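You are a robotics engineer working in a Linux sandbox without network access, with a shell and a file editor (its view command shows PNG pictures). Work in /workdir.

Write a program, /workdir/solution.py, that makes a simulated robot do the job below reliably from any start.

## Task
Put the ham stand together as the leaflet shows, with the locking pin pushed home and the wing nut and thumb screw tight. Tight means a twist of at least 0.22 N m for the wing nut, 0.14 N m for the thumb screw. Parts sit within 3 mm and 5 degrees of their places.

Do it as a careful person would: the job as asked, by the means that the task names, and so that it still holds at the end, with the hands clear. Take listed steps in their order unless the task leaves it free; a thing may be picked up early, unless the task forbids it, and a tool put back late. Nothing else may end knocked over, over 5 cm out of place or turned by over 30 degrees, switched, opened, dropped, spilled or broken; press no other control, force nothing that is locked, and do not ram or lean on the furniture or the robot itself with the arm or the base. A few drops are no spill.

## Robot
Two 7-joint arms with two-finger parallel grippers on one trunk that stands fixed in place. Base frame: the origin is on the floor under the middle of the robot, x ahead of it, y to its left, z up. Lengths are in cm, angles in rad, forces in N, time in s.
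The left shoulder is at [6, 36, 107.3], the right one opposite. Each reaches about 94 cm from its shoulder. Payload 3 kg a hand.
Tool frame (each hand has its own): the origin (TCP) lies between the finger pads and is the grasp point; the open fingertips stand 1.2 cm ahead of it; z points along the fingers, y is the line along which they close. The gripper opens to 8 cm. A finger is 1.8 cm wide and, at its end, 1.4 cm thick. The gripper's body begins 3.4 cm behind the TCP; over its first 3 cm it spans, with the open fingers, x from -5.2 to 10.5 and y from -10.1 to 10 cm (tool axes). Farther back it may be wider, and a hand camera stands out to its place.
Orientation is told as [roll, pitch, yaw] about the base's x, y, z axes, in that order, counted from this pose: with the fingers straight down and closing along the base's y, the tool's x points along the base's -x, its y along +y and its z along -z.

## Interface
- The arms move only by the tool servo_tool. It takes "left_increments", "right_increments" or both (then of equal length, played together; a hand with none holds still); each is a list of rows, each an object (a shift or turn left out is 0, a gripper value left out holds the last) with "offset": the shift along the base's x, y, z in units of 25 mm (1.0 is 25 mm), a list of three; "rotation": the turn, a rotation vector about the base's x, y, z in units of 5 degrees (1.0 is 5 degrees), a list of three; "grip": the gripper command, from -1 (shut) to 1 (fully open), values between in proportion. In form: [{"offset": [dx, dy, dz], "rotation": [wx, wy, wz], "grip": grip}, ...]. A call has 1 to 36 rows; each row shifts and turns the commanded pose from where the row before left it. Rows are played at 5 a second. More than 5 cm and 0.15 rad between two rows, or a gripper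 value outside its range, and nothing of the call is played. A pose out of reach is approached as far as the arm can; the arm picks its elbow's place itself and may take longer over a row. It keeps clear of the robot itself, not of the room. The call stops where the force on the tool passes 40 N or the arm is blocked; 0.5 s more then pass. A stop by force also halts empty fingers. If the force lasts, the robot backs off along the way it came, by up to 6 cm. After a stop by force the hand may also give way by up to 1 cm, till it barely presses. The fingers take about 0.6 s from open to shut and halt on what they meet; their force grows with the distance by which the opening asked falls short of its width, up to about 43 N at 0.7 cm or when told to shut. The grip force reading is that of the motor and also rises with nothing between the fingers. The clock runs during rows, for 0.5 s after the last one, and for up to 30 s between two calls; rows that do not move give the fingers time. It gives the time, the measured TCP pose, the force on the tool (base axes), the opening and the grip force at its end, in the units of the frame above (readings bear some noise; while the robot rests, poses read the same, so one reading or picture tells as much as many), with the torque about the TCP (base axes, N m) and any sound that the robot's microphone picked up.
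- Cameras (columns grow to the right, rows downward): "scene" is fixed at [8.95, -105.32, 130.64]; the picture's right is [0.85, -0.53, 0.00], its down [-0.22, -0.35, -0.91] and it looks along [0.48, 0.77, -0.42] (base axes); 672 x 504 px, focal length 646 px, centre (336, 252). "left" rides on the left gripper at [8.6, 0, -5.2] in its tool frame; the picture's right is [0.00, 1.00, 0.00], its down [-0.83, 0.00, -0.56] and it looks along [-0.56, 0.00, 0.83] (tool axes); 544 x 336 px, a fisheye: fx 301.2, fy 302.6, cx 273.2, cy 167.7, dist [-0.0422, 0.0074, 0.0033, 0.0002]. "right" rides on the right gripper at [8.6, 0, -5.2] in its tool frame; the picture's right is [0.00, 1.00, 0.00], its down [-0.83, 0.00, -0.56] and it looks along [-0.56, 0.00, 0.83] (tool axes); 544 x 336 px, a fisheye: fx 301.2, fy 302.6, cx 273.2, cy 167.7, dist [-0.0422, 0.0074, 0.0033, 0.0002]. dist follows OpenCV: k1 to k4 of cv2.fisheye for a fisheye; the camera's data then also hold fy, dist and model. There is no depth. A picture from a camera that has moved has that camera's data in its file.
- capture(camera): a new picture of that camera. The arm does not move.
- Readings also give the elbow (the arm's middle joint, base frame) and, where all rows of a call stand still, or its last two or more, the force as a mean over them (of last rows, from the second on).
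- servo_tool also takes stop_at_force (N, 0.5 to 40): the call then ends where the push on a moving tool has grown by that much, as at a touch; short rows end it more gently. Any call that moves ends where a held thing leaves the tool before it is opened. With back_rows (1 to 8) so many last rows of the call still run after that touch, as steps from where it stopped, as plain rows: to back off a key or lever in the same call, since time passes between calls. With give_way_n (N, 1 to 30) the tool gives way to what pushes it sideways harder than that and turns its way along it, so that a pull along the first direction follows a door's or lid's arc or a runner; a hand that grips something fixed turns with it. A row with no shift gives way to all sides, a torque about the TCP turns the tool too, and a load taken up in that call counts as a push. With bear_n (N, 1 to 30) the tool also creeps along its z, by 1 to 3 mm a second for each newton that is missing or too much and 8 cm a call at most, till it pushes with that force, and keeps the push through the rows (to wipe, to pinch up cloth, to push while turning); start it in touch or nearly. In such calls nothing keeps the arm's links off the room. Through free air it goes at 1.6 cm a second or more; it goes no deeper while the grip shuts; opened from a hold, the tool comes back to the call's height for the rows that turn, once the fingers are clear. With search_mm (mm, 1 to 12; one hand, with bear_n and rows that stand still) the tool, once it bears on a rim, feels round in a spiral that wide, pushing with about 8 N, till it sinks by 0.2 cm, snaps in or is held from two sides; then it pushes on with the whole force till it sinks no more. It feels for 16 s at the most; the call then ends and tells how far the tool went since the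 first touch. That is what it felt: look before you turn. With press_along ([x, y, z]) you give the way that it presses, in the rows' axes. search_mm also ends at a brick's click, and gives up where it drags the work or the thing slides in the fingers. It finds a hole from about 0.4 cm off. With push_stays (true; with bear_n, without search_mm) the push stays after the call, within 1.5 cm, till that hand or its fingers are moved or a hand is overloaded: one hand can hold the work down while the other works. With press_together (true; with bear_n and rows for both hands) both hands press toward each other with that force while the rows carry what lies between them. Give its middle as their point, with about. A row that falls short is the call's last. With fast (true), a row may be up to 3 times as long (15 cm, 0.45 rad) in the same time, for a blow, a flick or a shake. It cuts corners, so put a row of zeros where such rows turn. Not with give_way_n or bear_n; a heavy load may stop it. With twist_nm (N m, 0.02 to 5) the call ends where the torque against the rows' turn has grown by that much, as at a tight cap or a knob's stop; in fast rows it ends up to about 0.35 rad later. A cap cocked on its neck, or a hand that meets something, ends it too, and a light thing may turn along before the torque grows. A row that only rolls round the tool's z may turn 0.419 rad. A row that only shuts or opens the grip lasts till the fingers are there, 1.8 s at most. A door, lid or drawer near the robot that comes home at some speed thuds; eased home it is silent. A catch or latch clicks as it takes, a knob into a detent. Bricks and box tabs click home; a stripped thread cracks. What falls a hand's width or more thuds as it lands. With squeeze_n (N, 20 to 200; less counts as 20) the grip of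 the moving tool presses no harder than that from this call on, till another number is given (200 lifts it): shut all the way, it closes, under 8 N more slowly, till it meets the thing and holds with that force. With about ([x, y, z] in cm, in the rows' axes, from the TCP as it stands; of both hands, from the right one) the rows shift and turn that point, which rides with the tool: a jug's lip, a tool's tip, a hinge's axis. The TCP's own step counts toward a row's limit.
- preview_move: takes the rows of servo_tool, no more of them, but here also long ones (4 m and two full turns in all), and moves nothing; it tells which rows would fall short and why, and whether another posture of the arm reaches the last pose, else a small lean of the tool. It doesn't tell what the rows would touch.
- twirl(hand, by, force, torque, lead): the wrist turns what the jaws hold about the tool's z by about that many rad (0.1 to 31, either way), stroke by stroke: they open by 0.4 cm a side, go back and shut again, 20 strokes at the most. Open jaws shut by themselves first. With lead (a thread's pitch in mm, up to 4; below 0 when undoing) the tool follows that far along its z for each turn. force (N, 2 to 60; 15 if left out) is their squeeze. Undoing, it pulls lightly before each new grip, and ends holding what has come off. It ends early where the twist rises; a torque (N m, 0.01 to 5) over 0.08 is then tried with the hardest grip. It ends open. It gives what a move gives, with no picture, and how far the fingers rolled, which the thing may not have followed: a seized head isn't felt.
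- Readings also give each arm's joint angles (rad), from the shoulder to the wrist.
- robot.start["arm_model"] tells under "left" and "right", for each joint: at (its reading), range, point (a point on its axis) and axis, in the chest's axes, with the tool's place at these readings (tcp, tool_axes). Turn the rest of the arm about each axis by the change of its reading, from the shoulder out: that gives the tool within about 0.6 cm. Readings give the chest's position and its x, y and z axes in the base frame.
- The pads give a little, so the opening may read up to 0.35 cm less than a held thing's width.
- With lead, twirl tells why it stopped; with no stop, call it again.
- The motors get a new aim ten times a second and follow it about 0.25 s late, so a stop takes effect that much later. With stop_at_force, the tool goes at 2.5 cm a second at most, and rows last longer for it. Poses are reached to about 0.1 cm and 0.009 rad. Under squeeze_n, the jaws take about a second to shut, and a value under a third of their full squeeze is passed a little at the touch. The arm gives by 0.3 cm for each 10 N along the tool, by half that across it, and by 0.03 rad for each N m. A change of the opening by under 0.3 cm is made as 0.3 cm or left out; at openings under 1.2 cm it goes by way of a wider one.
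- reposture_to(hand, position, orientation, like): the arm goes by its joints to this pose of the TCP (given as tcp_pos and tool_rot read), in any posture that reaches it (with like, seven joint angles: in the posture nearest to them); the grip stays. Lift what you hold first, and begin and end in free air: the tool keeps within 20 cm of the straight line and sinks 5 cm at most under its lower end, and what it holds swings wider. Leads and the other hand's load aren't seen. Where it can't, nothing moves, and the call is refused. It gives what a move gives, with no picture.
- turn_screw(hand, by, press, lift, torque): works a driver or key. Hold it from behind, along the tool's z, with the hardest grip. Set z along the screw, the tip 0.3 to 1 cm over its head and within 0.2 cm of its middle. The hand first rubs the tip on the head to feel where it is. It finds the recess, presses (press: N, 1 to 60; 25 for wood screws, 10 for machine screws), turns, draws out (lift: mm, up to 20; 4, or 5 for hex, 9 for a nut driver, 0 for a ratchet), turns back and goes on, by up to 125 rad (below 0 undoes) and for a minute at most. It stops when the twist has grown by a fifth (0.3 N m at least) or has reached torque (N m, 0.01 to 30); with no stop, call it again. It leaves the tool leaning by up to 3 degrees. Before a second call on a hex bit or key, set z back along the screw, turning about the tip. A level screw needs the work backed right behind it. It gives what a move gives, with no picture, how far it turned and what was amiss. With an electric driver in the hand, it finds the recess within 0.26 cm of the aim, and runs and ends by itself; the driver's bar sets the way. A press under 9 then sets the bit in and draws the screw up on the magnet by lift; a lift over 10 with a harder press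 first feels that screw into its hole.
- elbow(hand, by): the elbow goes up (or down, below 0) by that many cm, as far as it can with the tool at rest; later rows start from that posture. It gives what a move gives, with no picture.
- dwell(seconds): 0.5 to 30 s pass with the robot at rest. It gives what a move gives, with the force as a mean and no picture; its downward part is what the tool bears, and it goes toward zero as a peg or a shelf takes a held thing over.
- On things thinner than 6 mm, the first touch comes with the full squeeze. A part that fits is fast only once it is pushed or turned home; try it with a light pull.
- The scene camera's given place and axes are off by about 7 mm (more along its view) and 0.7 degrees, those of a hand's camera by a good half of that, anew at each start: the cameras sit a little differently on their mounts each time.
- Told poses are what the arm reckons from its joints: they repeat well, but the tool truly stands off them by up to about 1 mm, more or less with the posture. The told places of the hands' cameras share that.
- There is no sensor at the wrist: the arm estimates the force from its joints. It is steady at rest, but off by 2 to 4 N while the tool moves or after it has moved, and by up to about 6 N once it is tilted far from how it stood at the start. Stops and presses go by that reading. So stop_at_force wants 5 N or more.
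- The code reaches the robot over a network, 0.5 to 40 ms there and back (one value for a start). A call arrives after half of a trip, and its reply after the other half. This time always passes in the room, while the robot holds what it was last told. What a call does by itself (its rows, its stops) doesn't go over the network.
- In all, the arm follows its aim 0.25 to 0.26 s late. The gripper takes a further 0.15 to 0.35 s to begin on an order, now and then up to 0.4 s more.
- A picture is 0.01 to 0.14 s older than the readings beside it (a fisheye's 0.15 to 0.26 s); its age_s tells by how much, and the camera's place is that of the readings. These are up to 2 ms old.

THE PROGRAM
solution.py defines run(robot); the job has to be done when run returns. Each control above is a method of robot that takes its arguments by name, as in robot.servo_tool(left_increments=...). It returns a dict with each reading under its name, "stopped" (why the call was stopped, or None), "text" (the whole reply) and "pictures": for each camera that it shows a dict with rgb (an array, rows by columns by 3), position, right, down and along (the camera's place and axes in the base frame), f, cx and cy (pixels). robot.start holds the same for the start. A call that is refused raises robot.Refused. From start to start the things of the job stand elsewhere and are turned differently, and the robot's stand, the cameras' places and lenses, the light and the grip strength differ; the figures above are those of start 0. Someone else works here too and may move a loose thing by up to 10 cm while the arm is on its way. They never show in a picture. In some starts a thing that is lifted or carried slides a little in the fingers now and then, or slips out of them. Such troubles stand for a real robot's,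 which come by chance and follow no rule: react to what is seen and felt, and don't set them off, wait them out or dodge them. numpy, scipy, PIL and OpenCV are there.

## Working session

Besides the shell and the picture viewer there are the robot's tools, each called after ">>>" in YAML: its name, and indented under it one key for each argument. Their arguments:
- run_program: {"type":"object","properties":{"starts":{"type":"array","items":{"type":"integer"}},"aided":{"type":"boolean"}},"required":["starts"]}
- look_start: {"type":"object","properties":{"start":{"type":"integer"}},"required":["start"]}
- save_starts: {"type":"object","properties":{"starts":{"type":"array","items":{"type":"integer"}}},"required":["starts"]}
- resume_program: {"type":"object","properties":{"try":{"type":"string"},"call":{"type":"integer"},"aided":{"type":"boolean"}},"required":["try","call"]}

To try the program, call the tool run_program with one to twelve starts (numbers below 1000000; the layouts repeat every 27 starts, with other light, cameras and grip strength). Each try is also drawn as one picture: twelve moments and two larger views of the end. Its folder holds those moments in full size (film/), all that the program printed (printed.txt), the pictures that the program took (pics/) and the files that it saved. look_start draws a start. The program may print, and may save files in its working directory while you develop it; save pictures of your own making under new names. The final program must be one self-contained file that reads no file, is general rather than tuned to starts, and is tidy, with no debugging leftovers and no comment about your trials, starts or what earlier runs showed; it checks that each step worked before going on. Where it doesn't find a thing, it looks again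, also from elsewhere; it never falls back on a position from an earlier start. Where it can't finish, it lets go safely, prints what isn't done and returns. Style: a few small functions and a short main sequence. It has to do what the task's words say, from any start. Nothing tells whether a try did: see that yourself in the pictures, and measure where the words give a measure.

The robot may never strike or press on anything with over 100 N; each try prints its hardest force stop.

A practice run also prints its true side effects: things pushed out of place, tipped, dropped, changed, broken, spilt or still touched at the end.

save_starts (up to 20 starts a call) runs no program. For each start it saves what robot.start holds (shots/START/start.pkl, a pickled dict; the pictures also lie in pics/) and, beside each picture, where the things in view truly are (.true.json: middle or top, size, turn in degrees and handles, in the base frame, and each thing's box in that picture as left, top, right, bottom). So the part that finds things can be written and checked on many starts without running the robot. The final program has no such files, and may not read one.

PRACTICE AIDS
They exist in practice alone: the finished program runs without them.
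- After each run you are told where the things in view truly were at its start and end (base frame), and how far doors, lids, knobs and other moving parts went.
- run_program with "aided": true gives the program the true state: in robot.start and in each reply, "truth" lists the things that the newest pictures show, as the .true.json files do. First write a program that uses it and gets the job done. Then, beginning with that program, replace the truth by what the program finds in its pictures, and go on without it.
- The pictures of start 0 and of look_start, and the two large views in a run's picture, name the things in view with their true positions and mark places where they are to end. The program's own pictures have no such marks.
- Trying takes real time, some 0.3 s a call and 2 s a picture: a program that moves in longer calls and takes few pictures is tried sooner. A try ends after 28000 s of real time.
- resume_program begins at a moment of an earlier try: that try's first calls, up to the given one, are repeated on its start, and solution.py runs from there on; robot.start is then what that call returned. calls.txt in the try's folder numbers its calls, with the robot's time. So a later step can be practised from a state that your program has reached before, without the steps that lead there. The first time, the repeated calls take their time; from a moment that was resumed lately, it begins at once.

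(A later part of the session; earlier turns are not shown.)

View /tmp/a.png

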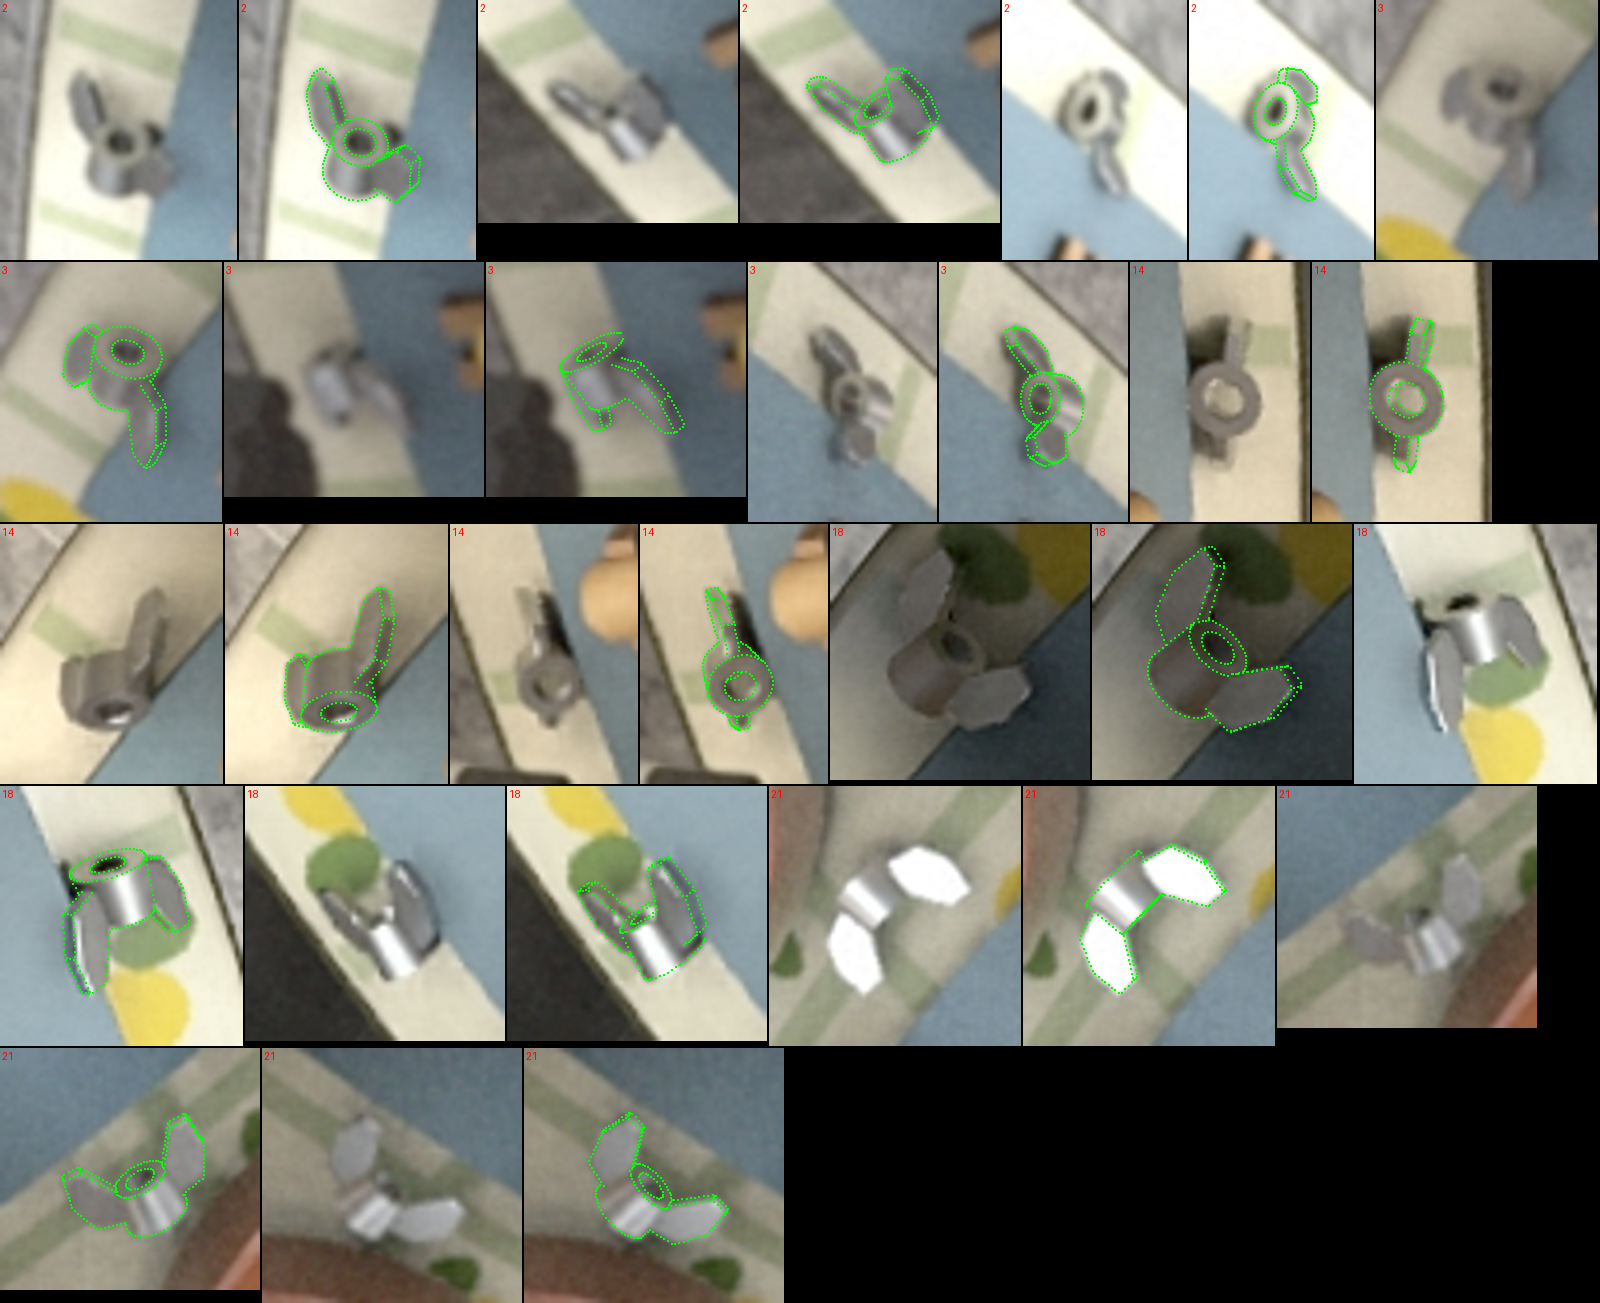

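```bash
cd /workdir; ls; wc -l src/*.py
```

```text
__pycache__
build.py
cam.py
core.py
dev.py
devv.py
exp.py
fake.py
harness.py
lay.py
leaning.pkl
mfit.py
off0.pkl
off1.pkl
p1.py
p2.py
p3.py
p4.py
p5.py
p6.py
p7.py
pics
runs
shots
solution.py
src
start0
t1.py
t10.py
t11.py
t12.py
t13.py
t14.py
t2.py
t3.py
t4.py
t5.py
t6.py
t7.py
t8.py
t9.py
tab.py
v1.py
v2.py
why.py
why2.py
  170 src/a_geo.py
  137 src/b_parts.py
  232 src/c_arm.py
  210 src/d_see.py
  100 src/e_plan.py
  211 src/f_bench.py
  134 src/g_steps.py
 1194 total
```

```bash
cd /workdir; cat src/a_geo.py src/b_parts.py
```

```text
"""Puts the ham stand together as its leaflet shows.  Lengths in cm; a pose is a 4 x 4 matrix."""
import collections
import functools
import itertools

import cv2
import numpy as np
from scipy.sparse.csgraph import dijkstra
from scipy.spatial import ConvexHull
from scipy.spatial.transform import Rotation

X, Y, Z = np.eye(3)


# ---------------------------------------------------------------- poses

def pose(at=(0, 0, 0), axes=None):
    out = np.eye(4)
    out[:3, 3] = at
    if axes is not None:
        out[:3, :3] = axes
    return out


def shift(x=0., y=0., z=0.):
    return pose((x, y, z))


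def turn(axis, degrees):
    return pose(axes=Rotation.from_rotvec(unit(axis) * np.radians(degrees)).as_matrix())


def unit(v):
    return v / (np.linalg.norm(v, axis=-1, keepdims=True) + 1e-12)


def inv(p):
    return np.linalg.inv(p)


def carry(p, points):
    """Points given in the frame of a pose, or of each of many poses, in the outer frame."""
    at = p[..., :3, 3]
    return np.asarray(points) @ np.swapaxes(p[..., :3, :3], -1, -2) + (at if p.ndim == 2 else at[..., None, :])


def nudge(p, step):
    """The pose shifted by step[:3] and turned about its own origin by the rotation vector step[3:]."""
    return pose(p[:3, 3] + step[:3], Rotation.from_rotvec(step[3:]).as_matrix() @ p[:3, :3])


def gap(a, b):
    """The step that nudges pose a into pose b."""
    return np.r_[b[:3, 3] - a[:3, 3], Rotation.from_matrix(b[:3, :3] @ a[:3, :3].T).as_rotvec()]


def apart(a, b):
    """Distance in cm and angle in degrees between two poses."""
    step = gap(a, b)
    return np.linalg.norm(step[:3]), np.degrees(np.linalg.norm(step[3:]))


def heading(p):
    return np.degrees(np.arctan2(p[1, 0], p[0, 0]))


# ---------------------------------------------------------------- shapes

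def box(x0, x1, y0, y1, z0, z1):
    return np.array(list(itertools.product((x0, x1), (y0, y1), (z0, z1))), float)


def lathe(*profile, at=np.eye(4), n=24):
    """A round body about z from (radius, height) pairs."""
    a = (np.arange(n) + .5) * 2 * np.pi / n
    return carry(at, np.vstack([np.c_[r * np.cos(a), r * np.sin(a), np.full(n, h)] for r, h in profile]))


def prism(axis, lo, hi, *outline):
    """An outline in the other two axes, drawn out along one axis."""
    return np.array([np.insert(np.array(p, float), axis, w) for p in outline for w in (lo, hi)])


def skin(corners, step):
    """Points spread over the surface of a convex body."""
    hull = ConvexHull(corners)
    points = [hull.points[hull.vertices]]
    for triangle in hull.points[hull.simplices]:
        n = int(np.ptp(triangle, axis=0).max() / step * 2) + 1
        points.append(np.array([(i, j, n - i - j) for i in range(n + 1) for j in range(n + 1 - i)]) @ triangle / n)
    points = np.vstack(points)
    return points[np.unique(np.floor(points / step), axis=0, return_index=True)[1]]


class Convex:
    def __init__(self, points):
        self.hull = ConvexHull(points)
        self.planes = self.hull.equations[np.unique(self.hull.equations.round(4) + 0., axis=0, return_index=True)[1]]

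    def depth(self, points):
        """How far points lie outside (above 0) or inside."""
        return (points @ self.planes[:, :3].T + self.planes[:, 3]).max(-1)

    def span(self, points, rays):
        """Where rays enter and leave."""
        out = points @ self.planes[:, :3].T + self.planes[:, 3]
        rate = rays @ self.planes[:, :3].T + 1e-9
        t = -out / rate
        return np.where(rate < 0, t, 0).max(1).clip(0), np.where(rate > 0, t, 1e9).min(1)

    def edges(self, step):
        """Rows of place, direction, the normals of both faces and the length that the row stands for."""
        hull = self.hull
        for face, (corners, others) in enumerate(zip(hull.simplices, hull.neighbors)):
            for k, other in enumerate(others):
                m, n = hull.equations[[face, other], :3]
                if face < other and m @ n < .9995:
                    a, b = hull.points[np.delete(corners, k)]
                    count = max(1, round(np.linalg.norm(b - a) / step))
                    for t in (np.arange(count) + .5) / count:
                        yield np.r_[a + t * (b - a), unit(b - a), m, n, np.linalg.norm(b - a) / count]


class Solid:
    """Convex bodies less convex hollows."""

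    def __init__(self, bodies, hollows=()):
        self.bodies, self.hollows = [Convex(b) for b in bodies], [Convex(h) for h in hollows]
        self.corners = np.vstack(bodies)
        self.low, self.high = self.corners.min(0), self.corners.max(0)
        self.middle = (self.low + self.high) / 2
        self.radius = np.linalg.norm(self.corners - self.middle, axis=1).max()

    def depth(self, points):
        depth = np.min([b.depth(points) for b in self.bodies], 0)
        return np.max([depth] + [-h.depth(points) for h in self.hollows], 0)

    def hides(self, points, eye):
        rays = unit(eye - points)
        start = points + .04 * rays
        hollows = [h.span(start, rays) for h in self.hollows]
        hidden = np.zeros(len(points), bool)
        for body in self.bodies:
            enter, leave = body.span(start, rays)
            for lo, hi in hollows * 2:
                enter = np.where((lo <= enter + .01) & (hi > enter), hi, enter)
            hidden |= (leave > enter + .02) & (enter < np.linalg.norm(eye - points, axis=1))
        return hidden


class Shape(Solid):
    """A solid with the edges that a camera can see of it."""

    def __init__(self, bodies, hollows=(), step=.3):
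        super().__init__(bodies, hollows)
        rows = np.array([row for c in self.bodies + self.hollows for row in c.edges(step)])
        at, way, m = rows[:, :3], rows[:, 3:6], rows[:, 6:9]
        ring = [at + .015 * (np.cos(a) * m + np.sin(a) * np.cross(way, m)) for a in np.arange(.05, 6.3, np.pi / 18)]
        filled = np.mean([self.depth(p) < 0 for p in ring], 0)
        sharp = abs(filled - .5) > .07
        keep = (filled > .02) & (filled < .98) & (sharp | ((m * rows[:, 9:12]).sum(1) > .85))
        self.rows, self.sharp = rows[keep], sharp[keep]

    def outline(self, eye):
        """The edge rows seen from a place in the shape's own frame."""
        toward = eye - self.rows[:, :3]
        rim = ((toward * self.rows[:, 6:9]).sum(1) > 0) != ((toward * self.rows[:, 9:12]).sum(1) > 0)
        rows = self.rows[self.sharp | rim]
        return rows[~self.hides(rows[:, :3], eye)]



# ---------------------------------------------------------------- the hand

HAND = [np.vstack([box(-1.9, 1.9, -10.2, 10.2, -3.5, -3.4), box(-3.1, 3.1, -10.2, 10.2, -10, -7.5)]),
        box(-5.4, -3, -1.5, 1.5, -8.6, -4.8), box(7.3, 11, -1.5, 1.5, -8.4, -4.7),
        prism(1, -1.2, 1.2, (3, -10.3), (3, -8.3), (8, -6.3), (8, -8.3))]
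FINGER = [box(-.9, .9, 0, 1.4, -.45, 1.25), prism(0, -1, 1, (.3, -.45), (1.4, -.45), (2.6, -2.2), (2.6, -3.4), (.8, -3.4))]
HAND_SKIN = np.vstack([skin(body, 1.2) for body in HAND])
FINGER_SKIN = np.vstack([skin(body, .5) for body in FINGER])


def fingers(width):
    return [turn(Z, side) @ shift(y=width / 2) for side in (0, 180)]


def hand_points(width):
    return np.vstack([HAND_SKIN] + [carry(finger, FINGER_SKIN) for finger in fingers(width)])


# ---------------------------------------------------------------- the parts

ROUND = 12
SLACK = .8


class Kind(Shape):
    """A part that goes home along its own -z by a stroke and looks alike after one of so many folds about z.

    A pinch is where the jaws can take it: a point, the line of closing, the width there and a cost.
    A rest is a turn after which it lies still on a level top; a small part may also lean in any way.
    The first so many rests are steady enough to put it down in.
    """

    def __init__(self, bodies, hollows=(), fold=1, stroke=0., pinches=(), rests=((X, 0),), steady=1, step=.2):
        super().__init__(bodies, hollows, step)
        self.fold, self.stroke, self.steady = fold, stroke, steady
        self.turns = np.array([turn(Z, 360 * k / fold) for k in range(fold)])
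        self.skin = np.vstack([skin(body, .8) for body in bodies])
        self.grasps = [grasp for pinch in pinches for grasp in self.grasps_at(*pinch)]
        self.rests = self.leans = [self.lowered(turn(*rest)) for rest in rests]
        if self.radius < 3 and len(rests) > 1:
            self.leans = [self.lowered(turn(X, tilt) @ turn(Z, spin)) for tilt in range(0, 181, 20)
                          for spin in range(0, 360 // fold if tilt % 180 else 1, 30)]

    def grasps_at(self, at, across, width, cost):
        """Tool poses all round a pinch at which the hand stays clear of the rest of the part."""
        points = hand_points(width + SLACK)
        for side, angle, lead in itertools.product((1, -1), range(0, 360, 15), (.4, .7, .95)):
            ahead = turn(across, angle)[:3, :3] @ -Z
            tool = pose(at - lead * ahead, np.c_[np.cross(side * across, ahead), side * across, ahead])
            if (self.fold % 2 or side > 0) and self.depth(carry(tool, points)).min() > .1:
                back = max(3.5, 2.5 - carry(inv(tool), self.skin)[abs(carry(inv(tool), self.skin)[:, 0]) < 2.2, 2].min())
                yield Grasp(tool, width, back, cost + 2 * lead ** 2)

    def lowered(self, at):
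        """The part so turned, on a level top, with its middle over the origin."""
        return shift(*-carry(at, self.middle)[:2], -carry(at, self.corners)[:, 2].min()) @ at

    def headings(self, rests, degrees):
        """The rests, turned in steps to every heading that looks different."""
        poses = []
        for rest in rests:
            arc = 360 / self.fold if abs(rest[2, 2]) > .99 else 360
            count = 1 if arc == 360 / ROUND else int(np.ceil(arc / degrees))
            poses += [turn(Z, yaw) @ rest for yaw in np.arange(count) * arc / count]
        return poses


Grasp = collections.namedtuple('Grasp', 'tool width back cost')
RING = shift(3.05, 0, 3.72) @ turn(Y, 90)
WING = np.array([(.7, .25), (1.6, .47), (1.96, 1.38), (1.84, 2.28), (1.33, 2.28), (.7, 1.24)])


def tray(x, y, r, z):
    """A flat rectangle with rounded corners."""
    return np.vstack([lathe((r, z), at=shift(a * (x - r), b * (y - r)), n=16) for a in (1, -1) for b in (1, -1)])


BLOCK = Kind([prism(0, -3, 3, (-1.18, 0), (1.41, 0), (1.41, 1.2), (-.38, 4.53), (-1.18, 4.53)), box(-2.48, 2.48, -.69, .69, -1.55, 0)],
             stroke=1.65, pinches=[((0, -.6, 3.7), X, 6, .3), ((0, -.4, 3), X, 6, 0), ((0, -.1, 1.8), X, 6, 0), ((0, .115, .9), Y, 2.6, .5)],
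             rests=[(X, 90), (X, -118.2), (Y, 90), (Y, -90), (X, 7.5)], steady=4)
SPIKE = Kind([lathe((.54, 0), (.54, 1.6)), lathe((1.19, 1.6), (1.19, 2.8), (.5, 3.1)), lathe((.5, 3.1), (.15, 4.6))],
             fold=ROUND, stroke=1.6, pinches=[((0, 0, 2.55), Y, 2.36, 0)], rests=[(X, 0), (X, 68)], step=.15)
DISH = Kind([np.vstack([tray(5.48, 3.48, .75, 2), tray(5.35, 3.35, .65, 0)])], [np.vstack([tray(5.38, 3.38, .7, 2), tray(5.08, 3.05, .45, .12)])],
            fold=2, stroke=.3, pinches=[((0, 0, 1.3), Y, 7, 0), ((3, 0, 1.3), Y, 7, .5), ((-3, 0, 1.3), Y, 7, .5)], step=.3)
UPRIGHT = Kind([box(-2.5, 2.5, -1.5, 1.5, 0, 20), prism(1, -1.5, 1.5, (2.5, 14.07), (7.2, 18.67), (7.2, 20), (2.5, 20)),
                lathe((.31, 20), (.31, 22.13), at=shift(-.6)), lathe((.2, 20), (.2, 20.95), at=shift(2))],
               [lathe((.52, -1.5), (.52, 1.5), at=shift(z=4.2) @ turn(X, 90))], stroke=6, step=.3,
               pinches=[((x, 0, z), Y, 3, 0) for x, z in ((1, 18.8), (-1, 18.8), (4, 18.8), (-1, 15), (-1, 11))]
               + [((0, 0, z), X, 5, 0) for z in (12.5, 9.5)] + [((0, 0, z), X, 5, 1) for z in (6, 2.5)],
               rests=[(X, 0), (X, 90), (X, -90), (Y, -90)], steady=3)
PIN = Kind([lathe((.27, 0), (.435, .45), (.435, 5.46)), lathe((.8, 5.46), (.99, 6.3), (.99, 9.27), (.64, 9.7))],
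           fold=ROUND, stroke=5.5, pinches=[((0, 0, 7), Y, 1.96, 0)], rests=[(X, 90)])
COLLAR = Kind([box(-4.75, 4.75, -1.5, 1.5, 0, .4), lathe((3.31, -1.1), (3.31, 1.1), at=RING, n=48), lathe((.96, 6.8), (.96, 7.9), at=shift(3.05))],
              [lathe((.455, 0), (.455, .4), at=shift(-2.95)), lathe((.35, 0), (.35, .4), at=shift(-.35)),
               lathe((3, -1.1), (3, 1.1), at=RING, n=48), lathe((.43, 6.3), (.43, 7.9), at=shift(3.05))],
              stroke=2.13, pinches=[((3.05, 0, 6.7), X, 2.2, 0), ((3.05, 3.1, 3.72), X, 2.2, .5), ((3.05, -3.1, 3.72), X, 2.2, .5)],
              rests=[(X, 0), (X, 56.4), (X, -56.4), (Y, -132), (Y, 95)])
WASHER = Kind([lathe((1.225, 0), (1.225, .4))], [lathe((.45, 0), (.45, .4))],
              fold=ROUND, stroke=1.73, pinches=[((0, 0, .5), Y, 2.45, 0)], step=.15)
NUT = Kind([lathe((.91, 0), (.755, 1.22))] + [prism(1, -.17, .17, *WING * (side, 1)) for side in (1, -1)], [lathe((.43, 0), (.43, 1.22))],
           fold=2, stroke=1.33, pinches=[((0, 0, 1.6), X, 3.94, 0), ((0, 0, 1.35), X, 3.94, .1)], rests=[(X, 118.9), (X, 0)], steady=2, step=.12)
SCREW = Kind([lathe((.36, 0), (.36, 2.4)), lathe((.79, 2.4), (.79, 2.8)), lathe((1.5, 2.8), (1.5, 4.08), (1.36, 4.2))],
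             fold=ROUND, stroke=2.4, pinches=[((0, 0, 3.55), Y, 2.9, 0), ((0, 0, 1.2), Y, .72, 1)], rests=[(X, 68.3), (X, 180)], steady=2, step=.15)

BASE = Shape([box(-20, 20, -7.49, 7.49, 0, 2.8), box(-17.2, -9.8, -3.125, 3.125, 2.8, 7)],
             [box(-16.17, -10.83, -1.56, 1.56, 1, 7), box(-5.63, 5.63, -3.64, 3.64, 2.55, 2.8),
              lathe((.54, -3.125), (.54, 3.125), at=shift(-13.5, 0, 5.2) @ turn(X, 90)), lathe((.65, .8), (.65, 2.8), at=shift(12.5))]
             + [box(9.94, 15.06, y - .76, y + .76, 1.1, 2.8) for y in (-4.7, 4.7)], step=.5)
BOARD = Shape([box(-17.5, 17.5, -12.5, 12.5, 0, 1.4), box(-16.1, -8.7, 5.85, 11.15, 1.4, 3.4),
               box(13.35, 15.65, 1.85, 4.15, 1.4, 2.2), box(13.35, 15.65, -4.65, -2.35, 1.4, 2.6),
               box(9.7, 10.45, -9.85, -6.15, 1.4, 2.2), box(11.15, 11.9, -9.85, -6.15, 1.4, 2.2),
               box(3.55, 6.45, -9.95, -9.15, 1.4, 3.2), box(4.35, 5.65, -3.25, -2.35, 1.4, 3.2)],
              [box(-14.98, -9.82, 6.92, 10.08, 1.4, 3.4)]
              + [box(x - 2.53, x + 2.53, 9.15, 10.65, .5, 1.4) for x in (4.5, 12.5)], step=.5)

# Where the board's holders keep their parts.
HOLDERS = {
    'first block': shift(12.5, 9.8, 2.1), 'second block': shift(4.5, 9.8, 2.1), 'spike': shift(14.5, 3, .6),
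    'upright': shift(-12.4, 8.5, 1.35), 'pin': shift(5, -1.05, 3.2) @ turn(X, 90), 'washer': shift(10.8, -8, 2.2),
    'thumb screw': shift(14.5, -3.5, .4),
}

# Name: kind, the part that takes it, and its place in that part's frame; in the leaflet's order.
LEAFLET = {
    'first block': (BLOCK, 'base', shift(12.5, -4.7, 2.83)),
    'second block': (BLOCK, 'base', shift(12.5, 4.7, 2.83) @ turn(Z, 180)),
    'spike': (SPIKE, 'base', shift(12.5, 0, 1.2)),
    'dish': (DISH, 'base', shift(0, 0, 2.5)),
    'upright': (UPRIGHT, 'base', shift(-13.5, 0, 1)),
    'pin': (PIN, 'base', shift(-13.5, 2.33, 5.2) @ turn(X, 90)),
    'collar': (COLLAR, 'upright', shift(2.35, 0, 20)),
    'washer': (WASHER, 'upright', shift(-.6, 0, 20.4)),
    'wing nut': (NUT, 'upright', shift(-.6, 0, 20.8)),
    'thumb screw': (SCREW, 'collar', shift(3.05, 0, 5.5)),
}
```

```bash
cd /workdir; cat src/c_arm.py src/e_plan.py
```

```text
# ---------------------------------------------------------------- the arms

MARGIN = 1.6


class Trouble(Exception):
    """A step did not work."""


class Thing:
    """A shape and where it is."""

    def __init__(self, name, shape, at):
        self.name, self.shape, self.pose = name, shape, at

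    @property
    def middle(self):
        return carry(self.pose, self.shape.middle)

    def nudge(self, step):
        """Shifts it and turns it about its middle."""
        self.pose = nudge(self.pose @ shift(*self.shape.middle), step) @ shift(*-self.shape.middle)


def clearance(points, things, radii=0., far=3.):
    """For each set of points, or of balls, how far it stays from the things; no more than far is told."""
    flat, radii = points.reshape(-1, 3), np.broadcast_to(radii, points.shape[:-1]).ravel()
    least, low, high = np.full(len(flat), far), points.min(-2), points.max(-2)
    reach = far + radii.max()
    for thing in things:
        corners = carry(thing.pose, thing.shape.corners)
        lo, hi = corners.min(0) - reach, corners.max(0) + reach
        near = np.flatnonzero(np.repeat(((high > lo) & (low < hi)).all(-1), points.shape[-2]))
        near = near[((flat[near] > lo) & (flat[near] < hi)).all(1)]
        if len(near):
            least[near] = np.minimum(least[near], thing.shape.depth(carry(inv(thing.pose), flat[near])) - radii[near])
    return least.reshape(points.shape[:-1]).min(-1)


class Chain:
    """The kinematics of one arm, for many postures at once."""
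    RADII = np.array([6.5, 5.5, 5.5, 6.5, 6.2, 6.5, 6.8, 6.8, 8.5])

    def __init__(self, start, side):
        model, chest = start['arm_model'][side], pose(start['chest position'], np.transpose(start['chest axes']))
        self.at, (self.low, self.high) = np.array(model['at']), np.transpose(model['range'])
        self.points, self.axes = carry(chest, model['point']), unit(np.array(model['axis']) @ chest[:3, :3].T)
        self.tool, self.mirror = read_pose(start, side), np.sign(self.axes[0, 2])
        self.low, self.high = self.low + (.2, .1, 1.5, .55, .9, .9, .12), self.high - (.2, .1, 1.5, .15, .9, .15, .12)

    def forward(self, q):
        """The tool's poses, and a point and the axis of each joint."""
        frame, points, axes = np.tile(np.eye(4), (len(q), 1, 1)), [], []
        for point, axis, angle in zip(self.points, self.axes, (q - self.at).T[..., None, None]):
            points.append(carry(frame, point[None])[:, 0])
            axes.append(frame[:, :3, :3] @ axis)
            spin = np.zeros((4, 4))
            spin[:3] = np.c_[np.cross(np.eye(3), axis), np.cross(point, axis)]
            frame = frame @ (np.eye(4) + np.sin(angle) * spin + (1 - np.cos(angle)) * (spin @ spin))
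        return frame @ self.tool, np.stack(points, 1), np.stack(axes, 1)

    def seed(self, tools):
        """Elbow-up postures that point the arm at the tools and roll the hand like them."""
        way = tools[:, :3, 3] - 20 * tools[:, :3, 2] - self.points[0]
        q = np.tile([0, .4, 0, 1.7, 0, 1.5, 0], (len(tools), 1))
        q[:, 0] = np.arctan2(way[:, 1], way[:, 0]) * self.mirror
        now, _, axes = self.forward(q)
        spin = tools[:, :3, :3] @ np.swapaxes(now[:, :3, :3], 1, 2)
        sine = (axes[:, 6] * np.cross(np.swapaxes(now[:, :3, :3], 1, 2), np.swapaxes(tools[:, :3, :3], 1, 2)).sum(1)).sum(1)
        cosine = np.trace(spin, axis1=1, axis2=2) - (now[:, :3, 2] * tools[:, :3, 2]).sum(1)
        middle = (self.low[6] + self.high[6]) / 2
        q[:, 6] = (np.arctan2(sine, cosine) - middle + np.pi) % (2 * np.pi) + middle - np.pi
        return q

    def solve(self, tools, q=None, pull=.1, rounds=16):
        """Postures that come nearest to the tool poses, and the strain in each: infinite where it falls short."""
        q = self.seed(tools) if q is None else np.array(np.broadcast_to(q, (len(tools), 7)))
        for left in range(rounds, -1, -1):
            now, points, axes = self.forward(q)
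            miss = np.c_[(tools - now)[:, :3, 3] / 30, np.cross(now[:, :3, :3], tools[:, :3, :3], axis=1).sum(2) / 2]
            if left:
                rates = np.concatenate([np.cross(axes, now[:, None, :3, 3] - points) / 30, axes], 2)
                ease = -pull * (left > 4) * q * (0, 0, 1, 0, .5, 0, 0)
                wanted = miss - (ease[:, None] @ rates)[:, 0]
                rates = rates * np.where((q <= self.low) | (q >= self.high), .1 if left % 4 else 1, 1)[..., None]
                step = ease + (rates @ np.linalg.solve(np.swapaxes(rates, 1, 2) @ rates + .003 * np.eye(6), wanted[..., None]))[..., 0]
                q = (q + step / np.maximum(1, abs(step).max(1, keepdims=True) / .4)).clip(self.low, self.high)
        room = np.minimum(q - self.low, self.high - q)
        strain = ((1 - room / .4).clip(0) ** 2).sum(1) + .3 * (q[:, 2] ** 2 + q[:, 4] ** 2)
        facing = (now[:, :3, :3] * tools[:, :3, :3]).sum((1, 2)) > 2
        return q, np.where((np.linalg.norm(miss, axis=1) < .003) & facing, strain, np.inf)

    def balls(self, q):
        """Where the balls lie that enclose the wrist and the forearm."""
        tool, points, axes = self.forward(q)
        forearm = [points[:, 5] + self.mirror * (inward * axes[:, 5] - back * axes[:, 4])
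                   for back, inward in ((0, 0), (0, 7.5), (9, 6.5), (19, 2), (28, 0))]
        return np.stack([tool[:, :3, 3] - back * tool[:, :3, 2] for back in (14, 19, 25)] + forearm + [points[:, 3]], 1)


def read_pose(reply, side):
    return pose(reply[side + '_tcp_pos'], Rotation.from_euler('xyz', reply[side + '_tool_rot']).as_matrix()) @ turn(Y, 180)


class Arm:
    """One arm: its latest readings, what it holds, and its moves."""

    def __init__(self, robot, side):
        self.robot, self.side, self.chain = robot, side, Chain(robot.start, side)
        self.held = self.hold = self.leg = None
        self.shunned = []
        self.note(robot.start)
        lens = robot.start['pictures'][side]
        self.mount = inv(self.tool) @ pose(lens['position'], Rotation.from_matrix(np.c_[lens['right'], lens['down'], lens['along']]).as_matrix())

    def note(self, reply):
        side = self.side
        self.tool, self.joints = read_pose(reply, side), np.array(reply[side + '_joint angles'])
        self.width, self.force = reply[side + '_grip_width'], np.array(reply[side + '_contact_force'])
        if self.held:
            self.held.pose = self.tool @ self.hold
        return reply

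    def play(self, rows, **options):
        return self.note(self.robot.servo_tool(**{self.side + '_increments': rows}, **options))

    def follow(self, poses, **options):
        """Takes the tool through poses that lie a row apart.  Tells why it was stopped, if it was."""
        for first in range(0, len(poses), 36):
            piece = list(poses[first:first + 36])
            steps = [gap(a, b) for a, b in zip([self.tool if first == 0 else poses[first - 1]] + piece, piece)]
            stopped = self.play([dict(offset=list(s[:3] / 2.5), rotation=list(np.degrees(s[3:]) / 5)) for s in steps], **options)['stopped']
            if stopped:
                return stopped

    def move(self, to, step=2., **options):
        """A straight move."""
        return self.follow(between([self.tool, to], step), **options)

    def settle(self, to):
        """Goes to a pose near by as exactly as the joints' steps allow."""
        for _ in range(5):
            self.move(to, step=.4)
            if apart(self.tool, to)[0] < .045:
                break

    def bear(self, way, newtons, rows=8, **options):
        """Creeps on till the hand pushes with a force."""
        return self.play([{}] * rows, bear_n=newtons, press_along=list(way), **options)

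    def grip(self, width, **options):
        self.play([dict(grip=float(np.clip(width / 4 - 1, -1, 1))), {}], **options)

    def body(self):
        """This arm as a thing in the other one's way."""
        balls = carry(inv(self.tool), self.chain.balls(self.joints[None])[0])
        cube = lathe((.5, -1), (1.05, -.45), (1.05, .45), (.5, 1), n=8)
        bodies = HAND + [carry(finger, body) for finger in fingers(self.width) for body in FINGER]
        return Thing(self.side + ' arm', Solid(bodies + [at + r * cube for at, r in zip(balls, self.chain.RADII)]), self.tool)

    def room(self, q, things, tools=None, width=None):
        """The clearance of the arm, and of what it holds, in each of these postures."""
        points = hand_points(self.width if width is None else width)
        if self.held:
            points = np.vstack([points, carry(self.hold, self.held.shape.skin)])
        tools = self.chain.forward(q)[0] if tools is None else tools
        return np.minimum(clearance(carry(tools, points), things), clearance(self.chain.balls(q), things, self.chain.RADII))

    def route(self, to, end, things):
        """The shortest clear chain of straight joint moves to a posture, by way of postures round both ends."""
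        scattered = np.random.default_rng(0).normal((-.5, 0, 1), 1, (60, 3)) * np.linspace(1.5, 9, 60)[:, None]
        offsets = np.vstack([np.outer((3, 6, 10, 15, 22, 30), Z), scattered])
        nodes = np.vstack([self.chain.solve(np.array([shift(*offset) @ at for offset in offsets]), q)[0]
                           for at, q in ((self.tool, self.joints), (to, end))])
        nodes = np.vstack([self.joints, end, nodes[self.room(nodes, things) > MARGIN]])
        rooms = self.room(nodes, things)
        rooms[:2] -= .1 + abs(rooms[:2]) / 2
        lengths = np.linalg.norm((nodes[:, None] - nodes) * (1, 1, .7, .7, .4, .4, .2), axis=2) + .1

        @functools.cache
        def clear(a, b):
            way = abs(nodes[b] - nodes[a]).max()
            share = np.linspace(0, 1, int(way / .03) + 3)
            needed = np.minimum(np.minimum(rooms[a] + 3 * way * share, rooms[b] + 3 * way * (1 - share)), MARGIN - .1)
            q = nodes[a] + share[:, None] * (nodes[b] - nodes[a])
            return all((self.room(q[k::3], things) >= needed[k::3]).all() for k in (1, 0, 2))

        for _ in range(600):
            before, path = dijkstra(lengths, indices=0, return_predecessors=True)[1], [1]
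            if before[1] < 0:
                break
            while path[0]:
                path.insert(0, before[path[0]])
            edges = sorted(zip(path, path[1:]), key=lambda edge: rooms[list(edge)].min())
            blocked = next((edge for edge in edges if not clear(*edge)), None)
            if not blocked:
                return nodes[path]
            lengths[blocked] = 0
        raise Trouble('the %s arm finds no free way' % self.side)

    def travel(self, to, things):
        """Goes to a pose round whatever is in the way."""
        for _ in range(3):
            (end,), (strain,) = self.chain.solve(to[None])
            if np.isinf(strain):
                raise Trouble('the %s arm cannot reach' % self.side)
            corners, poses = self.route(to, end, things), [self.tool]
            for a, b in zip(corners, corners[1:]):
                tools = self.chain.forward(np.linspace(a, b, 30))[0]
                errors = np.linspace(gap(tools[0], poses[-1]), gap(tools[-1], to) * (b == end).all(), 30)
                poses += between([nudge(*pair) for pair in zip(tools, errors)], 3.)
            stopped = self.follow(poses[1:])
            if stopped:
                raise Trouble(stopped)
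            distance, angle = apart(self.tool, to)
            if distance < .4 and angle < 2:
                return
        raise Trouble('the %s arm falls short' % self.side)


def between(poses, step):
    """Poses along a path, at most step cm and 7 degrees apart and closer at its ends; the first is left out."""
    steps = np.array([gap(a, b) for a, b in zip(poses, poses[1:])])
    along = np.r_[0, np.cumsum(np.maximum(np.linalg.norm(steps[:, :3], axis=1) / step, np.linalg.norm(steps[:, 3:], axis=1) / .12) + 1e-6)]
    for count in itertools.count(max(1, int(along[-1]))):
        pace = np.minimum(np.minimum(np.arange(count) + 1, count - np.arange(count)) * max(.3, .6 / step), 1)
        if pace.sum() >= along[-1]:
            break
    places = np.interp(np.cumsum(pace) / pace.sum() * along[-1], along, np.arange(len(poses)))
    return [nudge(poses[k], steps[k] * (place - k)) for place in places for k in [min(int(place), len(steps) - 1)]]


# ---------------------------------------------------------------- planning

Stop = collections.namedtuple('Stop', 'pose way cost')
Leg = collections.namedtuple('Leg', 'cost arm grasp source target')
NO_LEG = Leg(np.inf, None, None, None, None)
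BACK = 4.
LIFT = 3.5 * Z


def tool_costs(arm, tools, widths, way, things):
    """The cost of bringing the open hand to each pose from behind, and of drawing it away along the way."""
    costs, least = np.full(len(tools), np.inf), np.ones(len(tools))
    good = np.flatnonzero(tools[:, 2, 2] < .1)
    if len(good):
        good = good[clearance(carry(tools[good], np.vstack(HAND)), things, far=.5) > .08]
    q = np.zeros((len(tools), 7))
    if len(good):
        q[good], costs[good] = arm.chain.solve(tools[good])
    for moved in (tools, tools @ shift(z=-BACK), shift(*way) @ tools, tools @ shift(z=-BACK / 3), shift(*.4 * unit(way)) @ tools):
        for width in set(widths[np.isfinite(costs)]):
            good = np.flatnonzero(np.isfinite(costs) & (widths == width))
            there, strain = arm.chain.solve(moved[good], q[good], pull=0, rounds=4)
            room = np.minimum(clearance(carry(moved[good], hand_points(width + SLACK)), things, far=.6),
                              clearance(arm.chain.balls(there), things, arm.chain.RADII, far=.6))
            least[good] = np.minimum(least[good], room + .4 * (moved is tools))
            costs[good] = np.where(room > .08, np.maximum(costs[good], strain), np.inf)
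    good = np.flatnonzero(np.isfinite(costs))
    if len(good):
        costs[good] += 3 * (clearance(carry(shift(z=5) @ tools[good] @ shift(z=-BACK), HAND_SKIN), things, far=1.) < 1)
    for tool in arm.shunned:
        costs += 5 * np.exp(-((tools - tool) ** 2 * (4, 4, 4, .05)).sum((1, 2)))
    return costs + 1.5 * (1 + tools[:, 2, 2]) + 8 * (1 - least / .6).clip(0) ** 2


def visit(arm, kind, stop, grasps, things):
    """What it costs an arm to hold a part at a stop by each grasp, and the best of the like poses of the part."""
    likes = stop.pose @ kind.turns
    tools = (likes @ np.array([grasp.tool for grasp in grasps])[:, None]).reshape(-1, 4, 4)
    widths = np.repeat([grasp.width for grasp in grasps], kind.fold)
    costs = tool_costs(arm, tools, widths, stop.way, things).reshape(-1, kind.fold)
    return costs.min(1) + [grasp.cost for grasp in grasps], likes[costs.argmin(1)]


def plan(arms, kind, source, target, waysides, things, fit_for_target):
    """The first carry of the cheapest chain found that takes a part from source to target by wayside stops."""
    tables = collections.defaultdict(lambda: np.full(len(kind.grasps), np.nan))
    everything = np.arange(len(kind.grasps))
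    final = np.flatnonzero([fit_for_target(grasp) for grasp in kind.grasps])

    def costs(arm, stop, which):
        table = tables[arm, id(stop)]
        new = which[np.isnan(table[which])]
        if len(new):
            table[new] = visit(arm, kind, stop, [kind.grasps[k] for k in new], things)[0]
        return table[which]

    def carry_by(arm, a, b):
        which = final if b is target else everything
        which = which[np.isfinite(costs(arm, b if b is target else a, which))]
        if not len(which):
            return NO_LEG
        total = costs(arm, a, which) + costs(arm, b, which) + b.cost
        return Leg(total.min(), arm, kind.grasps[which[total.argmin()]], a, b)

    def leg(a, b):
        return min((carry_by(arm, a, b) for arm in arms), key=lambda option: option.cost)

    first = leg(source, target)
    best, ahead, behind = first.cost, [], []
    for count, stop in enumerate(waysides):
        if best < 6 + count / 6:
            break
        ahead.append(leg(source, stop))
        behind.append(leg(stop, target))
        if ahead[-1].cost + behind[-1].cost < best:
            best, first = ahead[-1].cost + behind[-1].cost, ahead[-1]
    if best < np.inf:
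        return first
    ahead, behind = (sorted((a for a in legs if a.cost < np.inf), key=lambda a: a.cost) for legs in (ahead, behind))
    for a, b in sorted(itertools.product(ahead, behind), key=lambda pair: pair[0].cost + pair[1].cost):
        if leg(a.target, b.source).cost < np.inf:
            return a
    raise Trouble('no way to grasp it and carry it there')


def waysides(kind, tops, things):
    """Free places on level tops where a part can be put down for a new grasp; the handiest first."""
    stops = []
    for top, spots in tops:
        for spot, rest in itertools.product(spots, kind.headings(kind.rests[:kind.steady], 30)):
            at = top.pose @ shift(*spot) @ rest
            points = carry(at, kind.skin)
            feet = carry(inv(top.pose), points[points[:, 2] < points[:, 2].min() + .1]) - spot
            borne = feet[top.shape.depth(feet + spot - .2 * Z) < 0]
            steady = len(borne) == len(feet) or len(borne) > 2 and (borne.min(0)[:2] < -1.2).all() and (borne.max(0)[:2] > 1.2).all()
            if steady and clearance(points[None] + .7 * Z, things)[0] > .6:
                stops.append(Stop(at, LIFT, 2 + np.hypot(at[0, 3] - 55, at[1, 3]) / 20))
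    return sorted(stops, key=lambda stop: stop.cost)
```

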